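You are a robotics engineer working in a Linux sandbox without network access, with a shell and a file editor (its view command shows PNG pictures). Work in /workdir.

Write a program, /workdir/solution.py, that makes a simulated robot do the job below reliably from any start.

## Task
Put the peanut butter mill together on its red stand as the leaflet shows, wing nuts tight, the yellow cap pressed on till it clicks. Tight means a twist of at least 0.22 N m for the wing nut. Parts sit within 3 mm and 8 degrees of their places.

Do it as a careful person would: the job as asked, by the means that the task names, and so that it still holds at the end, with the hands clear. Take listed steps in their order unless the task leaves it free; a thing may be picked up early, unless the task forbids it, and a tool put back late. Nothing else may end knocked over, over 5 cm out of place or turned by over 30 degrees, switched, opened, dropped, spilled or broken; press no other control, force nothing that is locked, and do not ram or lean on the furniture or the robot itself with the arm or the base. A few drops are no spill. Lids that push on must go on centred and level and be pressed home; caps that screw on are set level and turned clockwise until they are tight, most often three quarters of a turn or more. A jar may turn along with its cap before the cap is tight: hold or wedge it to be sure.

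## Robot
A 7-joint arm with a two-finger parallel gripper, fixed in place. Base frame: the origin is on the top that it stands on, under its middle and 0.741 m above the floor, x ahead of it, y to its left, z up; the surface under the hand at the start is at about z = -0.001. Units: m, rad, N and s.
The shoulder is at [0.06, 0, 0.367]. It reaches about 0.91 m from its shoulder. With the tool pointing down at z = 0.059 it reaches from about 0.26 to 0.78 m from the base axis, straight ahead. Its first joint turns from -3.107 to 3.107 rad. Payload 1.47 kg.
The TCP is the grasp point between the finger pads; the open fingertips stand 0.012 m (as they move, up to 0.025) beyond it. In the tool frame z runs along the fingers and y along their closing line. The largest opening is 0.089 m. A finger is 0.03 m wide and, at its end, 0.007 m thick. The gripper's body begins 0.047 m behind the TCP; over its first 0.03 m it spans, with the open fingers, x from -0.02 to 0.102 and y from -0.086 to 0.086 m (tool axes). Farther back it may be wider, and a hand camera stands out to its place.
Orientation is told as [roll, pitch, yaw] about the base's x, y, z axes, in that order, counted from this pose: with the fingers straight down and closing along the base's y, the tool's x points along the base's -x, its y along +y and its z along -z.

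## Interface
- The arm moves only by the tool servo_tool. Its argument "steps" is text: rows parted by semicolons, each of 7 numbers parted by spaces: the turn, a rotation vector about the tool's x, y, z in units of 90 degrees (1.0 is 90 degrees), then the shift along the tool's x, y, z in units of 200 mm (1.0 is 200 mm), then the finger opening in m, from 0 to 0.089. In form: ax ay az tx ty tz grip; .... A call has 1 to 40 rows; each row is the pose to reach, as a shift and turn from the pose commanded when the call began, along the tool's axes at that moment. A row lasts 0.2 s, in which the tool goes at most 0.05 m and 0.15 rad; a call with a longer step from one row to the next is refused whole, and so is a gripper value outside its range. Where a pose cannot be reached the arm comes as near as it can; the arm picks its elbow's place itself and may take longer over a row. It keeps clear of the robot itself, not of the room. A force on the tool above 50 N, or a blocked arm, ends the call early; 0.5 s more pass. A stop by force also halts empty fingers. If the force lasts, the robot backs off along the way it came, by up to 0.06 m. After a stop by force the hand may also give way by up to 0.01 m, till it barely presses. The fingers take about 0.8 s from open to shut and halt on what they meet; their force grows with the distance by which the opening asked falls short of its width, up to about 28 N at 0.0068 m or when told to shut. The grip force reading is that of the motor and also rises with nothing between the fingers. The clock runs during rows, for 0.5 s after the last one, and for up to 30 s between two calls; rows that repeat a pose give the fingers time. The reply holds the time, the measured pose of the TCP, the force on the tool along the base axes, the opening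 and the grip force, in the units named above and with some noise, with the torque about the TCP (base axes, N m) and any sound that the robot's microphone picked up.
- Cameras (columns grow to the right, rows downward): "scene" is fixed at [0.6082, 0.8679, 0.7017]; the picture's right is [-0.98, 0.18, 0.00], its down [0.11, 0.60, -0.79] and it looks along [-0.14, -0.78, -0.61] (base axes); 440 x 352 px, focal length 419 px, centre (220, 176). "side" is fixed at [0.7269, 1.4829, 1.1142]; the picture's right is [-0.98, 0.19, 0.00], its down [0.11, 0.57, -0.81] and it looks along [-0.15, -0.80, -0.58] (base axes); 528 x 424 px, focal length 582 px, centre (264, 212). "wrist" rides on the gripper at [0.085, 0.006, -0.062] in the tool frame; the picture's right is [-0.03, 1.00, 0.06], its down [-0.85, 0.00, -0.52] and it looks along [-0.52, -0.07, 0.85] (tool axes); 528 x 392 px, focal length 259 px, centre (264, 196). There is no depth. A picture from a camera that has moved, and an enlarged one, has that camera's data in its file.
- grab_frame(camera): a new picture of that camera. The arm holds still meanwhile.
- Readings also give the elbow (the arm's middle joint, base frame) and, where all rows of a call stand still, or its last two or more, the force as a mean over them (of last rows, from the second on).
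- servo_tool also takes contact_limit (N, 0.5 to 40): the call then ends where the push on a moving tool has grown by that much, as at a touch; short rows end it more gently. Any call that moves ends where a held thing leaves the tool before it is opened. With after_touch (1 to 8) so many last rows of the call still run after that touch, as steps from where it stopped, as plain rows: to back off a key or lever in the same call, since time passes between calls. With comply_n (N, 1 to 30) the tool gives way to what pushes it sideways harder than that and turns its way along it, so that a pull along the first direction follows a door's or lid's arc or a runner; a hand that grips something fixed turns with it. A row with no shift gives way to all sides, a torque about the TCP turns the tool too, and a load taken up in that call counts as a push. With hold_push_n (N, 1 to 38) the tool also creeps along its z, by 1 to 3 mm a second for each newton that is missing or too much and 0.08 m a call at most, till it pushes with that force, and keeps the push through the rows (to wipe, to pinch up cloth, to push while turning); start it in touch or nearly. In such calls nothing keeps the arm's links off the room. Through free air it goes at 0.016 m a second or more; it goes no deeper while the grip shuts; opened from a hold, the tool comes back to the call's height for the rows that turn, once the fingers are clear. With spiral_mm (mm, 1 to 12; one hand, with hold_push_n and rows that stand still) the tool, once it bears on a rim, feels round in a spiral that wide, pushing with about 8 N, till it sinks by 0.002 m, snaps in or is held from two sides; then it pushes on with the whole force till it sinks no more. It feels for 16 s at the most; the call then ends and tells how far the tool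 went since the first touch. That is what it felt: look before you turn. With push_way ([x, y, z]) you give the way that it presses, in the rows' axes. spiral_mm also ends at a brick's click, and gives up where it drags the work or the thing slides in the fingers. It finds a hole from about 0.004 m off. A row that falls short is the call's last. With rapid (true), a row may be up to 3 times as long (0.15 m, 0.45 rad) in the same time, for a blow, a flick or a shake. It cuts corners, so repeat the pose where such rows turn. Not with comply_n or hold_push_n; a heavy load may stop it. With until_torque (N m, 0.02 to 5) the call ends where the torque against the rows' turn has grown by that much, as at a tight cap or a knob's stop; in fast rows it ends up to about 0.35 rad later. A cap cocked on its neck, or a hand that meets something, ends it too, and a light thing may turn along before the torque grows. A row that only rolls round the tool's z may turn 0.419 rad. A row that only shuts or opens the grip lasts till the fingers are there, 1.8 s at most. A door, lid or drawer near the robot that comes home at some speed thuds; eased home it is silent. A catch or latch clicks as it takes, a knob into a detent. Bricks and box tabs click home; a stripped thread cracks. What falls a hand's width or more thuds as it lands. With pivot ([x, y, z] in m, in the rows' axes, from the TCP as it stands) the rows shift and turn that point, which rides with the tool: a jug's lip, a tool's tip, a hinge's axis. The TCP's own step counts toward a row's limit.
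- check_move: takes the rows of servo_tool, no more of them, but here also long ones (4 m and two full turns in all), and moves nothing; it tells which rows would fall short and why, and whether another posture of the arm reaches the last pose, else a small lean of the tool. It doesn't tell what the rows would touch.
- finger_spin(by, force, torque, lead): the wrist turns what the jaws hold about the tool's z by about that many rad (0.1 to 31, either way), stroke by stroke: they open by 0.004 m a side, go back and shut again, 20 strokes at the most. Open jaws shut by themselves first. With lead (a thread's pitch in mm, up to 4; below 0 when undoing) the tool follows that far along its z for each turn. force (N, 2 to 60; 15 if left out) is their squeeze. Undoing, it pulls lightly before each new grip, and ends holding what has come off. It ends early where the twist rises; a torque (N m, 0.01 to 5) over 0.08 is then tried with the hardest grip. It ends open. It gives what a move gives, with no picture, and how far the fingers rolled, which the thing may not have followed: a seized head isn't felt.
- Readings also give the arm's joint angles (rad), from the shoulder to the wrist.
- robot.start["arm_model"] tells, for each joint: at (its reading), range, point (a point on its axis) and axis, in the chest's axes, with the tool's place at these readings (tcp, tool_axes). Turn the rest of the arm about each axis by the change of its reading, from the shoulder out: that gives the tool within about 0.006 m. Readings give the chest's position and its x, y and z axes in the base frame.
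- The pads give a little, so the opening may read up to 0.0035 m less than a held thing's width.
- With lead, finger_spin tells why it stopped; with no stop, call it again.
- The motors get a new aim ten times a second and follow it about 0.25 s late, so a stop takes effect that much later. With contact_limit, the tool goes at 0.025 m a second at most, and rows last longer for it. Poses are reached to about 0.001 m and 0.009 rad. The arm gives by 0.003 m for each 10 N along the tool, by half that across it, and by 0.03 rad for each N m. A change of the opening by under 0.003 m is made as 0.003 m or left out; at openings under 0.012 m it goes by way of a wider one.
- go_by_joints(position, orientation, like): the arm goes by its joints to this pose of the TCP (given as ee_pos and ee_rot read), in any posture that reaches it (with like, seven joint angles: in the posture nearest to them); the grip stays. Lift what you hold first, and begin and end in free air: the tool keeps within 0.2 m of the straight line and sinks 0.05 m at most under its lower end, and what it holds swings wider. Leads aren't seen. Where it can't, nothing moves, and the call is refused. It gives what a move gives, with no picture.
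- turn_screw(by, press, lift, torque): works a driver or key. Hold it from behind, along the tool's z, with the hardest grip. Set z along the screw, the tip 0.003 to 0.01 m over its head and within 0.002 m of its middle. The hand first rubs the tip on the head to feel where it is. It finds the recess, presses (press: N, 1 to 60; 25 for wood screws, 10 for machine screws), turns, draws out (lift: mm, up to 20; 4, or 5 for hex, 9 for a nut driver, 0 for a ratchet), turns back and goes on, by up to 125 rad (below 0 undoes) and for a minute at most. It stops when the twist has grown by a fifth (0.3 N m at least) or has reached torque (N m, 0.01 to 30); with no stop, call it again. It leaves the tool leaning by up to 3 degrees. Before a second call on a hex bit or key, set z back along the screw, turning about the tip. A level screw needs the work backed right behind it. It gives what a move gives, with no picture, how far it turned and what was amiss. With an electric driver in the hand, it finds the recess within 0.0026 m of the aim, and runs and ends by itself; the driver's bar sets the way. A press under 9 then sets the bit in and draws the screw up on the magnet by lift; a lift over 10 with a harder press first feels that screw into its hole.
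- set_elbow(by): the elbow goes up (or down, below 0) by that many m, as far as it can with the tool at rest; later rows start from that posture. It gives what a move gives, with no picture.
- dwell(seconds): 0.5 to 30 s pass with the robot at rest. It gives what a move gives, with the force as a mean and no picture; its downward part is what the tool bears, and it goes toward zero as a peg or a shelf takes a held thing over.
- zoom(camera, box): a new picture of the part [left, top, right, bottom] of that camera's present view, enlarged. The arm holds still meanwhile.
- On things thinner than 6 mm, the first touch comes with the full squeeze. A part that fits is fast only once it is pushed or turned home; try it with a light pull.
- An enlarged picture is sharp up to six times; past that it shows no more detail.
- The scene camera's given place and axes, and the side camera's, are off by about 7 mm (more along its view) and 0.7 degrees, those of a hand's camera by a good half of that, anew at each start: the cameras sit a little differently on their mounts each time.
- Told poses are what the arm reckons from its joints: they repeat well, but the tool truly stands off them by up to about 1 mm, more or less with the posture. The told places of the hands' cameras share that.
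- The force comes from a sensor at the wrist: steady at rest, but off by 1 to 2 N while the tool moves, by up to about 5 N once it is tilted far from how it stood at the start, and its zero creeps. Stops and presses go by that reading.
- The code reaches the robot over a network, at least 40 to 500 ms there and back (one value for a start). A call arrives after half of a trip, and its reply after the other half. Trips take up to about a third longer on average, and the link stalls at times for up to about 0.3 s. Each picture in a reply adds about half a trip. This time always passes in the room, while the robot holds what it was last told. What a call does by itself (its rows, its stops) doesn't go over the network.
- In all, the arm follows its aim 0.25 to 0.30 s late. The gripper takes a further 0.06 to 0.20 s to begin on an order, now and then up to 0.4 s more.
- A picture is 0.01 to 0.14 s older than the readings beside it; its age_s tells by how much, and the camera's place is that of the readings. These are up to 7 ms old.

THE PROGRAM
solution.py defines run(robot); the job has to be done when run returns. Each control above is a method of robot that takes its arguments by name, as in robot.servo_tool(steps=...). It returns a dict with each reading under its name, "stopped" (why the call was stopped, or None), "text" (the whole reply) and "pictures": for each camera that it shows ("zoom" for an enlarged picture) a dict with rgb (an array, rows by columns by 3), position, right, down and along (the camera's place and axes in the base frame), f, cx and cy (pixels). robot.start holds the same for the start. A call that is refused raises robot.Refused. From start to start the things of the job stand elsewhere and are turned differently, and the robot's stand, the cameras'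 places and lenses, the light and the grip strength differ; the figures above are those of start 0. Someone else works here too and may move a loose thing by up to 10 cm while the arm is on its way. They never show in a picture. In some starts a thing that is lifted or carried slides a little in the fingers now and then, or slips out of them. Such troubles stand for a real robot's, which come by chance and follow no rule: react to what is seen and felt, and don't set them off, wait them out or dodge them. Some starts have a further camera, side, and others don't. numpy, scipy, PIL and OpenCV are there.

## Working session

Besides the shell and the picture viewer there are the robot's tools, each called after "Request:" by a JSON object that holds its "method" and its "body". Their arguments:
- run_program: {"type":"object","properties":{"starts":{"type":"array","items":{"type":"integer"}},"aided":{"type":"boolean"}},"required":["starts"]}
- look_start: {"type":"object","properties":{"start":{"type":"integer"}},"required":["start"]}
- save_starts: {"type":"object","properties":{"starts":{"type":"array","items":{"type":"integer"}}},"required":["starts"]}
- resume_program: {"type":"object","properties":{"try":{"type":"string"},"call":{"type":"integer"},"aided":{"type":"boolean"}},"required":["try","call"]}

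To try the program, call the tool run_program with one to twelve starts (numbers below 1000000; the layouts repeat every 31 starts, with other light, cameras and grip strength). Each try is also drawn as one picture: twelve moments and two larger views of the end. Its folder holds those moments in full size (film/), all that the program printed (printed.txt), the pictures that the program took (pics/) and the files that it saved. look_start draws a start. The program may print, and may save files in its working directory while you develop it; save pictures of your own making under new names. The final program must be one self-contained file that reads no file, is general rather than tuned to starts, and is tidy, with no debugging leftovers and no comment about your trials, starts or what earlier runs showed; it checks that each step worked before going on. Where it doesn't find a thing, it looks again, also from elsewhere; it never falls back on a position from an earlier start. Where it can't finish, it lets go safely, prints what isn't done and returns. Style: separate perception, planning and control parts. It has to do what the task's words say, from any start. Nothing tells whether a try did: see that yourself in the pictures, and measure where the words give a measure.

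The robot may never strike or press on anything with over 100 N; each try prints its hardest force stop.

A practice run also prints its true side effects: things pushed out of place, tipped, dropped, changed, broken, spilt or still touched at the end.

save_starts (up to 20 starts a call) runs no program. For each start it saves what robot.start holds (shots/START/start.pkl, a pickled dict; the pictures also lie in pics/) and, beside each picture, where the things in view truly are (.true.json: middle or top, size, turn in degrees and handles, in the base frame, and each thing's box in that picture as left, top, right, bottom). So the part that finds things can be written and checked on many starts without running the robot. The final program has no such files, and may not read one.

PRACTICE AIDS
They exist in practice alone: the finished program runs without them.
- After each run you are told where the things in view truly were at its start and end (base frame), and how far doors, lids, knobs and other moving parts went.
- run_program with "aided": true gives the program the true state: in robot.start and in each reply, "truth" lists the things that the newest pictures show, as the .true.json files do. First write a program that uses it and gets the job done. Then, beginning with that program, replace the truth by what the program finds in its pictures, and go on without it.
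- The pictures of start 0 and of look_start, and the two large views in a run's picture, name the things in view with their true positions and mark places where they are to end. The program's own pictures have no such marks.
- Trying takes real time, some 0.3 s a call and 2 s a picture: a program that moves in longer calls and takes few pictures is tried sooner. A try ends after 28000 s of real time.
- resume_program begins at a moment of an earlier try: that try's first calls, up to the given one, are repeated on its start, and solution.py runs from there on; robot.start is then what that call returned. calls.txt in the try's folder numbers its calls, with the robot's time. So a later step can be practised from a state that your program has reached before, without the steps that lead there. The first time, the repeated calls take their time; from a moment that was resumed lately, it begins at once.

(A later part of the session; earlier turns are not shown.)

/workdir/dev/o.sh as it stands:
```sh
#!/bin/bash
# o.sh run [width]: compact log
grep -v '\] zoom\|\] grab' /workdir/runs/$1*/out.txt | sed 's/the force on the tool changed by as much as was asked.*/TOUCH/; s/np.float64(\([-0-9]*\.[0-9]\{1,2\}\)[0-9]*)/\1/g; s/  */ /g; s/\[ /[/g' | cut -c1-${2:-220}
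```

Request:
{"method": "resume_program", "body": {"try": "025_start53", "call": 56, "aided": true}}

```text
start 53: the program ran to its end; ended at 333 s after 167 calls; force stops 0; side effects: none; picture: runs/026_start53/film.png
truly, at the start (base frame, m): brass bush middle [0.414, 0.195, 0.011], turned 132.0 degrees; white thrust ring middle [0.691, 0.126, 0.0], turned 58.0 degrees; mill spindle middle [0.713, 0.344, 0.079], turned 158.0 degrees; toothed grinding plate middle [0.642, 0.478, 0.006], turned 164.0 degrees; feed worm middle [0.847, 0.289, 0.028], turned 40.0 degrees; red upper plate middle [0.309, 0.242, 0.009], turned -131.0 degrees; black spacer middle [0.498, 0.345, 0.005], turned -48.0 degrees; blue spring middle [0.566, 0.299, 0.004], turned -16.0 degrees; black spacer middle [0.507, -0.029, 0.005], turned -84.0 degrees; blue spring middle [0.283, -0.134, 0.004], turned -138.0 degrees; steel hopper middle [0.833, 0.193, 0.025], turned -35.0 degrees; mill crank middle [0.663, 0.007, 0.025], turned 49.0 degrees; wing nut middle [0.441, -0.124, 0.005], turned 40.0 degrees; wing nut middle [0.349, -0.105, 0.005], turned 40.0 degrees; yellow end cap middle [0.639, 0.275, 0.004], turned 119.0 degrees
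truly, at the end (base frame, m): brass bush middle [0.414, 0.195, 0.011], turned 132.0 degrees; white thrust ring middle [0.691, 0.126, 0.0], turned 58.0 degrees; mill spindle middle [0.713, 0.344, 0.079], turned 158.0 degrees; toothed grinding plate middle [0.642, 0.478, 0.006], turned 164.0 degrees; feed worm middle [0.847, 0.289, 0.028], turned 40.0 degrees; red upper plate middle [0.309, 0.242, 0.009], turned -131.0 degrees; black spacer middle [0.498, 0.345, 0.005], turned -48.0 degrees; blue spring middle [0.566, 0.299, 0.004], turned -16.0 degrees; black spacer middle [0.507, -0.029, 0.005], turned -84.0 degrees; blue spring middle [0.283, -0.134, 0.004], turned -138.0 degrees; steel hopper middle [0.833, 0.193, 0.025], turned -35.0 degrees; mill crank middle [0.663, 0.007, 0.025], turned 49.0 degrees; wing nut middle [0.453, -0.198, 0.004], turned 60.0 degrees; wing nut middle [0.349, -0.105, 0.005], turned 40.0 degrees; yellow end cap middle [0.639, 0.275, 0.004], turned 119.0 degrees; leaflet middle [0.745, -0.155, 0.125], turned -137.0 degrees
calls 223 real 192 cpu 7 sim 333.1
```

```bash
cd /workdir && dev/o.sh 026 200 | grep -v '^ \[.*[0-9] $' | grep -v TOUCH
```

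```text
STATE flat 0.86 roll 0 true tilt 90 size [0.037, 0.016, 0.021] [-0.004, 0.013]
PICK w 36.7 F [-0.13 -0.08 0.01]
G1 DOWN f 36.7 [0.1 0.3 -0. ]
STATE r+ 0.87 roll 19 true tilt 90 size [0.037, 0.016, 0.021] [-0.01, 0.018]
PICK w 21.3 F [-0.03 0.12 -0.08]
END lean 0.3291743834194151 gap -3.4
G2 DOWN level 21.3 [0.7 0.3 3.7]
STATE r- 0.83 roll -19 true tilt 90 size [0.037, 0.016, 0.021] [-0.01, 0.018]
PICK w 21.3 F [0.1 -0.14 -0.15]
END lean -0.3259471084169163 gap -3.9
G2 DOWN level 21.3 [0. 0.4 30.6]
STATE r- 0.86 roll -18 true tilt 90 size [0.037, 0.016, 0.021] [-0.01, 0.018]
PICK w 21.3 F [-0.08 -0.08 -0.15]
END lean -0.32301493623407274 gap -3.3
G2 DOWN level 21.3 [0.6 0.3 28.1]
STATE c 0.87 roll 0 true tilt 121 size [0.037, 0.016, 0.021] [-0.009, 0.016]
PICK w 36.7 F [0.14 0.06 -0.05]
G1 DOWN c 36.7 [0.7 0.5 2.6]
STATE c 0.88 roll 0 true tilt 121 size [0.037, 0.016, 0.021] [-0.009, 0.016]
PICK w 36.7 F [0.11 0.08 -0.01]
G1 DOWN c 36.7 [0.1 0.5 2.2]
STATE r- 0.89 roll -19 true tilt 90 size [0.037, 0.016, 0.021] [-0.01, 0.018]
PICK w 21.3 F [-0.07 -0.06 0.05]
END lean 0.3336900128935635 gap -3.1
G2 DOWN level 21.3 [0. 0.3 3.4]
STATE r+ 0.88 roll 19 true tilt 90 size [0.037, 0.016, 0.021] [-0.01, 0.018]
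PICK w 21.3 F [0.07 -0.08 -0.02]
END lean -0.33014651328837424 gap -3.0
G2 DOWN level 21.3 [0.5 0.2 27. ]
STATE up 0.86 roll 0 true tilt 0 size [0.037, 0.016, 0.021] [-0.004, 0.018]
PICK w 36.4 F [0.1 -0.17 0.06]
DROPPED
STATE r- 0.9 roll -19 true tilt 90 size [0.037, 0.016, 0.021] [-0.01, 0.018]
PICK w 20.7 F [-0.07 -0.09 -0.02]
END lean 1.09288875942111 gap 6.2
G2 DOWN stand 16.0 [0.6 -0.1 -1.5]
STATE r- 0.88 roll -19 true tilt 90 size [0.037, 0.016, 0.021] [-0.01, 0.018]
PICK w 20.7 F [0.03 -0.15 -0.03]
END lean 1.096810528232483 gap 5.6
G2 DOWN stand 20.7 [0.7 0.5 1. ]
STATE up 0.86 roll 0 true tilt 0 size [0.037, 0.016, 0.021] [-0.004, 0.018]
PICK w 36.4 F [0.13 -0.1 0.02]
DROPPED
STATE c 0.92 roll 0 true tilt 121 size [0.037, 0.016, 0.021] [-0.009, 0.016]
PICK w 36.7 F [-0.02 -0.19 -0.12]
G1 DOWN c 36.7 [1. 0.5 2.6]
STATE c 0.88 roll 0 true tilt 121 size [0.037, 0.016, 0.021] [-0.009, 0.016]
PICK w 36.7 F [0.12 -0.26 -0.19]
G1 DOWN c 36.7 [0.2 0.1 2.4]
```

```bash
cd /workdir && ls && ls dev src && wc -l src/*.py
```

```text
__pycache__
dev
pics
runs
shots
solution.py
src
start0
v
dev:
build.sh
cal.py
ck.py
e1.py
e10.py
e11.py
e12.py
e13.py
e14.py
e2.py
e3.py
e4.py
e5.py
e6.py
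e7.py
e8.py
e9.py
ed.py
harness.py
lib0.py
meas.py
meas2.py
mont.py
nutlog.py
o.sh
off.py
plot.py
res.sh
rv.py
slips.py
stands.pkl
summ.py
sv.py
t1.py
t10.py
t11.py
t12.py
t13.py
t14.py
t15.py
t16.py
t17.py
t18.py
t19.py
t2.py
t20.py
t21.py
t22.py
t23.py
t3.py
t4.py
t5.py
t6.py
t7.py
t8.py
t9.py
trace.py
truth.pkl
w.sh

src:
10_base.py
20_shapes.py
30_view.py
35_survey.py
37_inhand.py
50_plan.py
52_grasp.py
60_control.py
62_eye.py
64_scout.py
66_fitter.py
70_job.py
   331 src/10_base.py
   109 src/20_shapes.py
   227 src/30_view.py
   324 src/35_survey.py
    46 src/37_inhand.py
   206 src/50_plan.py
   300 src/52_grasp.py
   103 src/60_control.py
    41 src/62_eye.py
   106 src/64_scout.py
   281 src/66_fitter.py
    80 src/70_job.py
  2154 total
```

```bash
cd /workdir && cat src/10_base.py src/20_shapes.py
```

```text
"""Assembles the peanut butter mill on its red stand.

Parts of this file, in order: geometry, the shapes of the things, perception,
planning, control, and the job itself.
"""
import itertools
import re
from dataclasses import dataclass, field, replace
from functools import cached_property, lru_cache

import cv2
import numpy as np
from scipy.ndimage import distance_transform_edt
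from scipy.optimize import least_squares
from scipy.sparse.csgraph import dijkstra
from scipy.spatial import cKDTree
from scipy.spatial.transform import Rotation

MM = 0.001
X, Y, Z = np.eye(3)
TOOL_DOWN = np.diag([-1.0, 1.0, -1.0])


# =============================================================================
# Geometry
# =============================================================================

def turn(vector):
    """The rotation matrix of a rotation vector."""
    return cv2.Rodrigues(np.asarray(vector, float))[0]


def turn_vector(matrix):
    return Rotation.from_matrix(matrix).as_rotvec()


def norm(vector):
    return np.sqrt(np.einsum("...i,...i", vector, vector))


def unit(vector):
    return vector / np.maximum(norm(vector), 1e-12)[..., None]


def wrap(angle, period=2 * np.pi):
    return (angle + period / 2) % period - period / 2


def heading(vector):
    return np.arctan2(vector[1], vector[0])


def towards(angle):
    """The level unit vector(s) with that heading."""
    return np.stack([np.cos(angle), np.sin(angle), np.zeros_like(angle)], -1)


def between(a, b):
    """The shortest rotation that takes the unit vector a to b."""
    axis = np.cross(a, b)
    return turn(unit(axis) * np.arctan2(norm(axis), a @ b))


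def leaning(yaw, lean=0.0):
    """Tool axes with a level closing line and the camera's side towards yaw.

    The fingers point down, and by the lean towards the camera's side.
    """
    return turn(Z * (yaw + np.pi)) @ turn(Y * lean) @ TOOL_DOWN


def circle(count, period=2 * np.pi):
    return np.arange(count) * period / count


@dataclass(frozen=True, eq=False)
class Pose:
    p: np.ndarray = field(default_factory=lambda: np.zeros(3))
    R: np.ndarray = field(default_factory=lambda: np.eye(3))

    def __matmul__(self, other):
        return Pose(self.p + self.R @ other.p, self.R @ other.R)

    def inverse(self):
        return Pose(-self.R.T @ self.p, self.R.T)

    def apply(self, points):
        return points @ self.R.T + self.p

    def local(self, points):
        return (points - self.p) @ self.R

    def shifted(self, shift):
        return Pose(self.p + shift, self.R)

    def turned(self, vector, about=None):
        about = self.p if about is None else about
        rotation = turn(vector)
        return Pose(about + rotation @ (self.p - about), rotation @ self.R)

    def blend(self, other, share):
        return Pose(self.p + share * (other.p - self.p),
                    self.R @ turn(share * turn_vector(self.R.T @ other.R)))

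    def apart(self, other):
        """Distance and angle to another pose."""
        return norm(other.p - self.p), norm(turn_vector(self.R.T @ other.R))

    @property
    def yaw(self):
        return heading(self.R[:, 0])

    @property
    def tilt(self):
        return np.arccos(np.clip(self.R[2, 2], -1, 1))


@dataclass
class Solid:
    """A convex piece of a shape, or a convex hole in it."""
    normals: np.ndarray
    offsets: np.ndarray
    creases: np.ndarray
    tangents: np.ndarray
    skin: np.ndarray
    hole: bool = False
    lathe: tuple = None

    def __post_init__(self):
        self.middle = (self.skin.min(0) + self.skin.max(0)) / 2
        self.radius = norm(self.skin - self.middle).max() + 1 * MM

    def depth(self, points):
        return (self.offsets[:, None] - self.normals @ points.T).min(0)

    def span(self, starts, rays):
        """Where each ray enters and leaves, as shares of its length."""
        slack = 0.05 * MM if self.hole else -0.05 * MM
        rate = self.normals @ rays.T + 1e-14
        share = ((self.offsets + slack)[:, None] - self.normals @ starts.T) / rate
        entering = rate < 0
        return np.where(entering, share, -np.inf).max(0), np.where(entering, np.inf, share).min(0)


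def passing(thing, directions, eye):
    """Which of the lines of sight pass through the ball round a solid or a body."""
    away = thing.middle - eye
    return away @ away - (directions @ away) ** 2 < thing.radius ** 2


def spaced(length, step, least=1):
    """Evenly spread shares between 0 and 1, about a step apart on that length."""
    count = max(least, int(round(length / step)))
    return (np.arange(count) + 0.5) / count


def cone(r0, z0, z1, r1=None, at=(0, 0), hole=False, sharp=(True, True), step=1.5):
    """A cylinder or a cut cone about z (mm); sharp tells which of its rims are edges."""
    r1 = r0 if r1 is None else r1
    middle, slope = np.array([*at, 0.0]), (r1 - r0) / (z1 - z0)
    sides = 48 if max(r0, r1) > 20 else 24
    fit = 1.0 if hole else np.cos(np.pi / sides)
    normals = towards(np.arange(sides) * 2 * np.pi / sides) - slope * fit * Z
    offsets = normals @ middle + fit * (r0 - slope * z0)
    creases, tangents, skin = [np.zeros((0, 3))], [np.zeros((0, 3))], []
    for radius, z, is_edge in zip((r0, r1), (z0, z1), sharp):
        if is_edge:
            out = towards(2 * np.pi * spaced(2 * np.pi * radius, step, 24))
            creases.append(middle + radius * out + z * Z)
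            tangents.append(np.cross(Z, out))
    outline = np.array([(0, z0), (r0, z0), (r1, z1), (0, z1)], float)
    for a, b in zip(outline, outline[1:]):
        for radius, z in np.linspace(a, b, int(norm(b - a) / 4) + 2):
            skin.append(middle + z * Z
                        + radius * towards(2 * np.pi * spaced(2 * np.pi * radius, 4)))
    length = norm(normals)
    return Solid(np.vstack([normals / length[:, None], Z, -Z]),
                 np.r_[offsets / length, z1, -z0] * MM, np.vstack(creases) * MM,
                 np.vstack(tangents), np.vstack(skin) * MM, hole,
                 None if hole else (middle * MM, r0 * MM, slope, z0 * MM, z1 * MM, step * MM))


def prism(corners, z0, z1, frame=Pose(), hole=False, sharp=True, step=1.5):
    """A convex polygon (mm, anticlockwise) drawn out along the z of its frame (mm)."""
    corners = np.c_[np.array(corners, float), np.zeros(len(corners))]
    sides = np.roll(corners, -1, 0) - corners
    normals = np.vstack([unit(np.cross(sides, Z)), Z, -Z])
    offsets = np.r_[(normals[:-2] * corners).sum(1), z1, -z0]
    lines = [(c + z * Z, s) for c, s in zip(corners, sides) for z in (z0, z1)]
    lines += [(c + z0 * Z, (z1 - z0) * Z) for c in corners if z1 - z0 > 5]
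    creases = [a + spaced(norm(s), step)[:, None] * s for a, s in lines]
    tangents = [np.tile(unit(s), (len(c), 1)) for c, (_, s) in zip(creases, lines)]
    gap = max(4.0, step)
    skin = creases + [c + z * Z + np.linspace(0, 1, int(norm(s) / gap) + 2)[:, None] * s
                      for c, s in zip(corners, sides)
                      for z in np.linspace(z0, z1, int((z1 - z0) / gap) + 2)]
    low, high = corners.min(0), corners.max(0)
    face = np.array(list(itertools.product(np.arange(low[0], high[0], gap),
                                           np.arange(low[1], high[1], gap), (z0, z1))))
    skin.append(face[(face @ normals[:-2].T < offsets[:-2]).all(1)])
    normals = normals @ frame.R.T
    shown = slice(None if sharp else 0)
    return Solid(normals, (offsets + normals @ frame.p) * MM,
                 frame.apply(np.vstack(creases))[shown] * MM,
                 np.vstack(tangents)[shown] @ frame.R.T, frame.apply(np.vstack(skin)) * MM, hole)


def box(x0, x1, y0, y1, z0, z1, **options):
    return prism([(x0, y0), (x1, y0), (x1, y1), (x0, y1)], z0, z1, **options)


def hexagon(flats, z0, z1, **options):
    """A hexagonal prism with that width across its flats, two of them facing along x."""
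    corners = towards((np.arange(6) + 0.5) * np.pi / 3)[:, :2] * flats / np.sqrt(3)
    return prism(corners, z0, z1, **options)


class Shape:
    """A union of convex solids, less its holes."""

    def __init__(self, *solids):
        self.pieces = [s for s in solids if not s.hole]
        self.holes = [s for s in solids if s.hole]
        creases = np.vstack([s.creases for s in solids])
        real = self.on_surface(creases)
        self.creases = creases[real]
        self.tangents = np.vstack([s.tangents for s in solids])[real]
        skin = np.vstack([s.skin for s in solids])
        backed = np.maximum(self.depth(skin + 0.5 * MM * Z), self.depth(skin - 0.5 * MM * Z)) > -0.3 * MM
        skin = skin[self.on_surface(skin) & backed]
        self.low, self.high = skin.min(0), skin.max(0)
        self.skin = skin[np.unique(np.round(skin / (2 * MM)), axis=0, return_index=True)[1]]
        self.middle = (self.low + self.high) / 2
        self.radius = norm(skin - self.middle).max()

    def depth(self, points):
        """How far inside the points lie; below 0 outside."""
        depth = np.max([s.depth(points) for s in self.pieces], 0)
        for hole in self.holes:
            depth = np.minimum(depth, -hole.depth(points))
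        return depth

    def on_surface(self, points):
        return np.abs(self.depth(points)) < 0.2 * MM

    def edges(self, eye):
        """Points and tangents of the creases and of the outline as seen from the eye."""
        points, tangents = [np.zeros((0, 3))], [np.zeros((0, 3))]
        for middle, r0, slope, z0, z1, step in (s.lathe for s in self.pieces if s.lathe):
            away = eye - middle
            cosine = (r0 + slope * (away[2] - z0)) / max(norm(away[:2]), 1e-9)
            if abs(cosine) > 0.97:
                continue
            for side in (-1, 1):
                out = towards(heading(away) + side * np.arccos(cosine))
                line = (slope * out + Z) * (z1 - z0)
                shares = spaced(norm(line), step)[:, None]
                points.append(middle + r0 * out + z0 * Z + shares * line)
                tangents.append(np.tile(unit(line), (len(shares), 1)))
        points, tangents = np.vstack(points), np.vstack(tangents)
        real = self.on_surface(points)
        return np.vstack([self.creases, points[real]]), np.vstack([self.tangents, tangents[real]])

    def hides(self, points, eye):
        """Which of the points this shape hides from the eye."""
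        rays = eye - points
        first, directions = 0.3 * MM / norm(rays), unit(rays)
        hidden = np.zeros(len(points), bool)
        for piece in self.pieces:
            near = np.flatnonzero(passing(piece, directions, eye) & ~hidden)
            if not len(near):
                continue
            enter, leave = piece.span(points[near], rays[near])
            enter, leave = np.maximum(enter, first[near]), np.minimum(leave, 1.0)
            near, enter, leave = (values[enter < leave] for values in (near, enter, leave))
            gaps = [hole.span(points[near], rays[near]) for hole in self.holes
                    if len(near) and norm(hole.middle - piece.middle) < hole.radius + piece.radius]
            for start, end in gaps * min(len(gaps), 3):
                enter = np.where((start <= enter) & (enter < end), end, enter)
            hidden[near] = enter < leave
        return hidden


@dataclass(frozen=True, eq=False)
class Body:
    """A shape of some size at some pose."""
    shape: Shape
    pose: Pose
    scale: float = 1.0

    def at(self, pose):
        return replace(self, pose=pose)

    def point(self, *mm):
        return self.pose.apply(np.array(mm) * MM * self.scale)

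    @cached_property
    def middle(self):
        return self.pose.apply(self.shape.middle * self.scale)

    @property
    def radius(self):
        return self.shape.radius * self.scale

    @cached_property
    def skin(self):
        return self.pose.apply(self.shape.skin * self.scale)

    def overlaps(self, other):
        if norm(self.middle - other.middle) > self.radius + other.radius:
            return False
        return any((b.shape.depth(b.pose.local(a.skin[::3]) / b.scale) > 2 * MM).sum() > 3
                   for a, b in ((self, other), (other, self))) or norm(self.middle - other.middle) < 8 * MM

    def edges(self, eye):
        points, tangents = self.shape.edges(self.pose.local(eye) / self.scale)
        return self.pose.apply(points * self.scale), tangents @ self.pose.R.T

    def may_hide(self, other, eye):
        sight, away = other.middle - eye, self.middle - eye
        return norm(away - np.clip(away @ sight / (sight @ sight), 0, 1) * sight) < self.radius + other.radius

    def hides(self, points, eye):
        near = passing(self, unit(points - eye), eye)
        hidden = np.zeros(len(points), bool)
        if near.any():
            hidden[near] = self.shape.hides(self.pose.local(points[near]) / self.scale,
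                                            self.pose.local(eye) / self.scale)
        return hidden


# =============================================================================
# The shapes of the things (mm, at full size; z up from each one's foot)
# =============================================================================

STUD_X, BOWL_FLOOR = 72.3, 66.0
ON_EDGE = Pose(R=turn(X * np.pi / 2))
SIDEWAYS = Pose(R=np.column_stack([Y, Z, X]))


def stand_shape():
    solids = [box(-83, 83, -60.5, 60.5, 0, 10, step=4), cone(32, 10, 59, 25, sharp=(0, 0), step=30),
              cone(57, 59, 96, sharp=(0, 1)), cone(52, 66, 96, hole=True),
              cone(10.4, 65, 66, 11.4, hole=True), cone(10.4, 35, 67, hole=True, sharp=(0, 0)),
              box(-14.5, 14.5, -59, -42, 66, 99, hole=True, sharp=False),
              prism([(-86, 49), (-53, 60), (-54, 65.5), (-87, 53)], -15, 15, SIDEWAYS, sharp=False)]
    for side in (-1, 1):
        stud = (side * STUD_X, 0)
        solids += [box(*sorted((side * 54, side * 84.3)), -11, 11, 68, 80, step=4),
                   cone(4, 80, 135, at=stud, sharp=(0, 0)), cone(4, 135, 136, 3, at=stud, sharp=(0, 1)),
                   prism([(-86, 50), (-54, 61), (-58, 78.5), (-90.5, 67.5)],
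                         *sorted((side * 14.5, side * 18)), SIDEWAYS, step=3)]
        solids += [cone(6, 10, 15, at=(side * 68.3, y), sharp=(0, 0), step=9) for y in (-45.6, 45.6)]
    return Shape(*solids)


def nut_shape():
    wing = np.array([(7.5, 2), (12.3, 3.8), (18.6, 12.6), (18.6, 20.3), (14.3, 21.6), (7.5, 9.6)])
    return Shape(cone(8.5, 0, 10.8, step=1), prism(wing, -2, 2, ON_EDGE, step=1),
                 prism(wing[::-1] * [-1, 1], -2, 2, ON_EDGE, step=1), cone(4.4, 0, 10.8, hole=True))


def upper_shape():
    solids = [cone(46, 0, 8.9), cone(26, 8.9, 25.4), cone(21.85, 0, 25.4, hole=True)]
    for side in (-1, 1):
        eye = (side * STUD_X, 0)
        solids += [box(*sorted((side * 44, side * 66)), -8.5, 8.5, 0.3, 8.4),
                   cone(11.9, 0, 8.9, at=eye), cone(4.55, -1, 8.9, at=eye, hole=True)]
    return Shape(*solids)


def bore(radius, top):
    """A round hole with a bevel at its top."""
    return cone(radius, -1, top + 1, hole=True), cone(radius, top - 1, top, radius + 1.05, hole=True)


def hex_bore(top):
    return hexagon(12.7, -1, top, hole=True, step=0.8)


@dataclass(frozen=True, eq=False)
class Kind:
    """A kind of loose thing.

    It looks the same after a turn by period about its axis (0 if round). It may rest
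    with any of the tilts (degrees about its x), the usual one first. Its lightness and
    warmth, as colour() gives them, lie within the given bounds.
    """
    name: str
    shape: Shape
    period: float
    tilts: tuple
    count: int = 1
    lightness: tuple = (-9, 9)
    warmth: tuple = (-9, 9)

    def resting(self, place, rotation, scale):
        """This thing with its middle over a place on a level surface."""
        body = Body(self.shape, Pose(R=rotation), scale)
        return body.at(body.pose.shifted(place - np.r_[body.middle[:2], body.skin[:, 2].min()]))


STAND = stand_shape()
LEAFLET = Shape(prism([(-95, 0), (96, 0), (53, 265.5)], -210, 210, SIDEWAYS, step=8))
WALL = Shape(box(-1000, 1000, 110, 130, 0, 1000, step=30))
CAMERA_POST = np.array([-90, 165, 0]) * MM
ROBOT_BASE = Shape(box(-138, 137, -130, 218, 64, 100, step=6), cone(120, -10, 64, step=30),
                   cone(66, 100, 112, at=(60, 0), step=30), cone(55, 112, 300, at=(60, 0), step=30))

HEX = np.pi / 3
BUSH = Kind("brass bush", Shape(cone(10, 0, 21.7), cone(16, 21.7, 30.7), *bore(6.2, 30.7)),
            0, (0, 74.5, 180), warmth=(0.3, 9))
RING = Kind("white ring", Shape(cone(16, 0, 8), *bore(6.55, 8)), 0, (0, 90),
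            lightness=(-0.2, 9), warmth=(-9, 0.35))
SPINDLE = Kind("spindle", Shape(cone(5.9, 0, 36), cone(11.7, 36, 41), hexagon(12, 41, 144.2, step=2.5),
                                cone(4.5, 144.2, 158.8, sharp=(0, 1)), cone(4.5, 158.8, 160.4, 2.9, sharp=(0, 1))),
               HEX, (93,))
BLOCK = Kind("spindle block", Shape(box(-37.5, 37.5, -37.5, 37.5, 0, 41, step=3)), np.pi / 2, (0,))
PLATE = Kind("toothed plate", Shape(cone(42, 0, 8.7), cone(14, 8.7, 21.2), hex_bore(21.2)), HEX, (0, 180))
WORM = Kind("feed worm", Shape(cone(10.5, 0, 66, sharp=(0, 1)), cone(16.5, 4, 38, sharp=(0, 0), step=40),
                               hex_bore(66)), HEX, (0, 93))
SPACER = Kind("black spacer", Shape(cone(9, 0, 17.9), *bore(4.5, 17.9)), 0, (0, 90), 2,
              lightness=(-9, -0.3), warmth=(-0.05, 9))
UPPER = Kind("upper plate", upper_shape(), np.pi, (0, 180))
SPRING = Kind("blue spring", Shape(cone(6.5, 0, 2, 7.95, sharp=(0, 0), step=9), cone(7.95, 2, 14.4),
                                   cone(4.9, -1, 14.4, hole=True)), 0, (0, 90), 2, warmth=(-9, -0.1))
NUT = Kind("wing nut", nut_shape(), np.pi, (90, 0), 2, warmth=(-0.1, 0.6))
HOPPER = Kind("hopper", Shape(cone(21.3, 0, 11), cone(26.5, 11, 14.1), cone(21.3, 14, 16, sharp=(0, 0)),
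                              cone(21.3, 16, 47, 50, sharp=(0, 0)), cone(50, 47, 59),
                              cone(18.3, -1, 17, hole=True, sharp=(0, 0)), cone(18.3, 16.3, 47.5, 47.5, hole=True),
                              cone(47.5, 47.5, 59, hole=True, sharp=(0, 1))), 0, (0, 58.6, 180))
CRANK = Kind("crank", Shape(cone(12.5, 0, 20), hex_bore(20), box(9, 110, -7.3, 7.3, 0, 7, step=2.5),
                            cone(11, 7, 53, 12.3, at=(103, 0), sharp=(0, 1), step=2.5),
                            cone(12.3, 53, 60, 5, at=(103, 0), sharp=(0, 0), step=9)), 2 * np.pi, (0, 90, -90))
CAP = Kind("yellow cap", Shape(cone(11.45, 0, 13), cone(11.45, 13, 16, 8.5, sharp=(0, 1)),
                               cone(5, 0, 12.5, hole=True)),
           0, (0, 90, 180), lightness=(-0.2, 9), warmth=(0.3, 9))
KINDS = (UPPER, HOPPER, PLATE, BLOCK, SPINDLE, CRANK, WORM, BUSH, RING, NUT, CAP, SPACER, SPRING)
```

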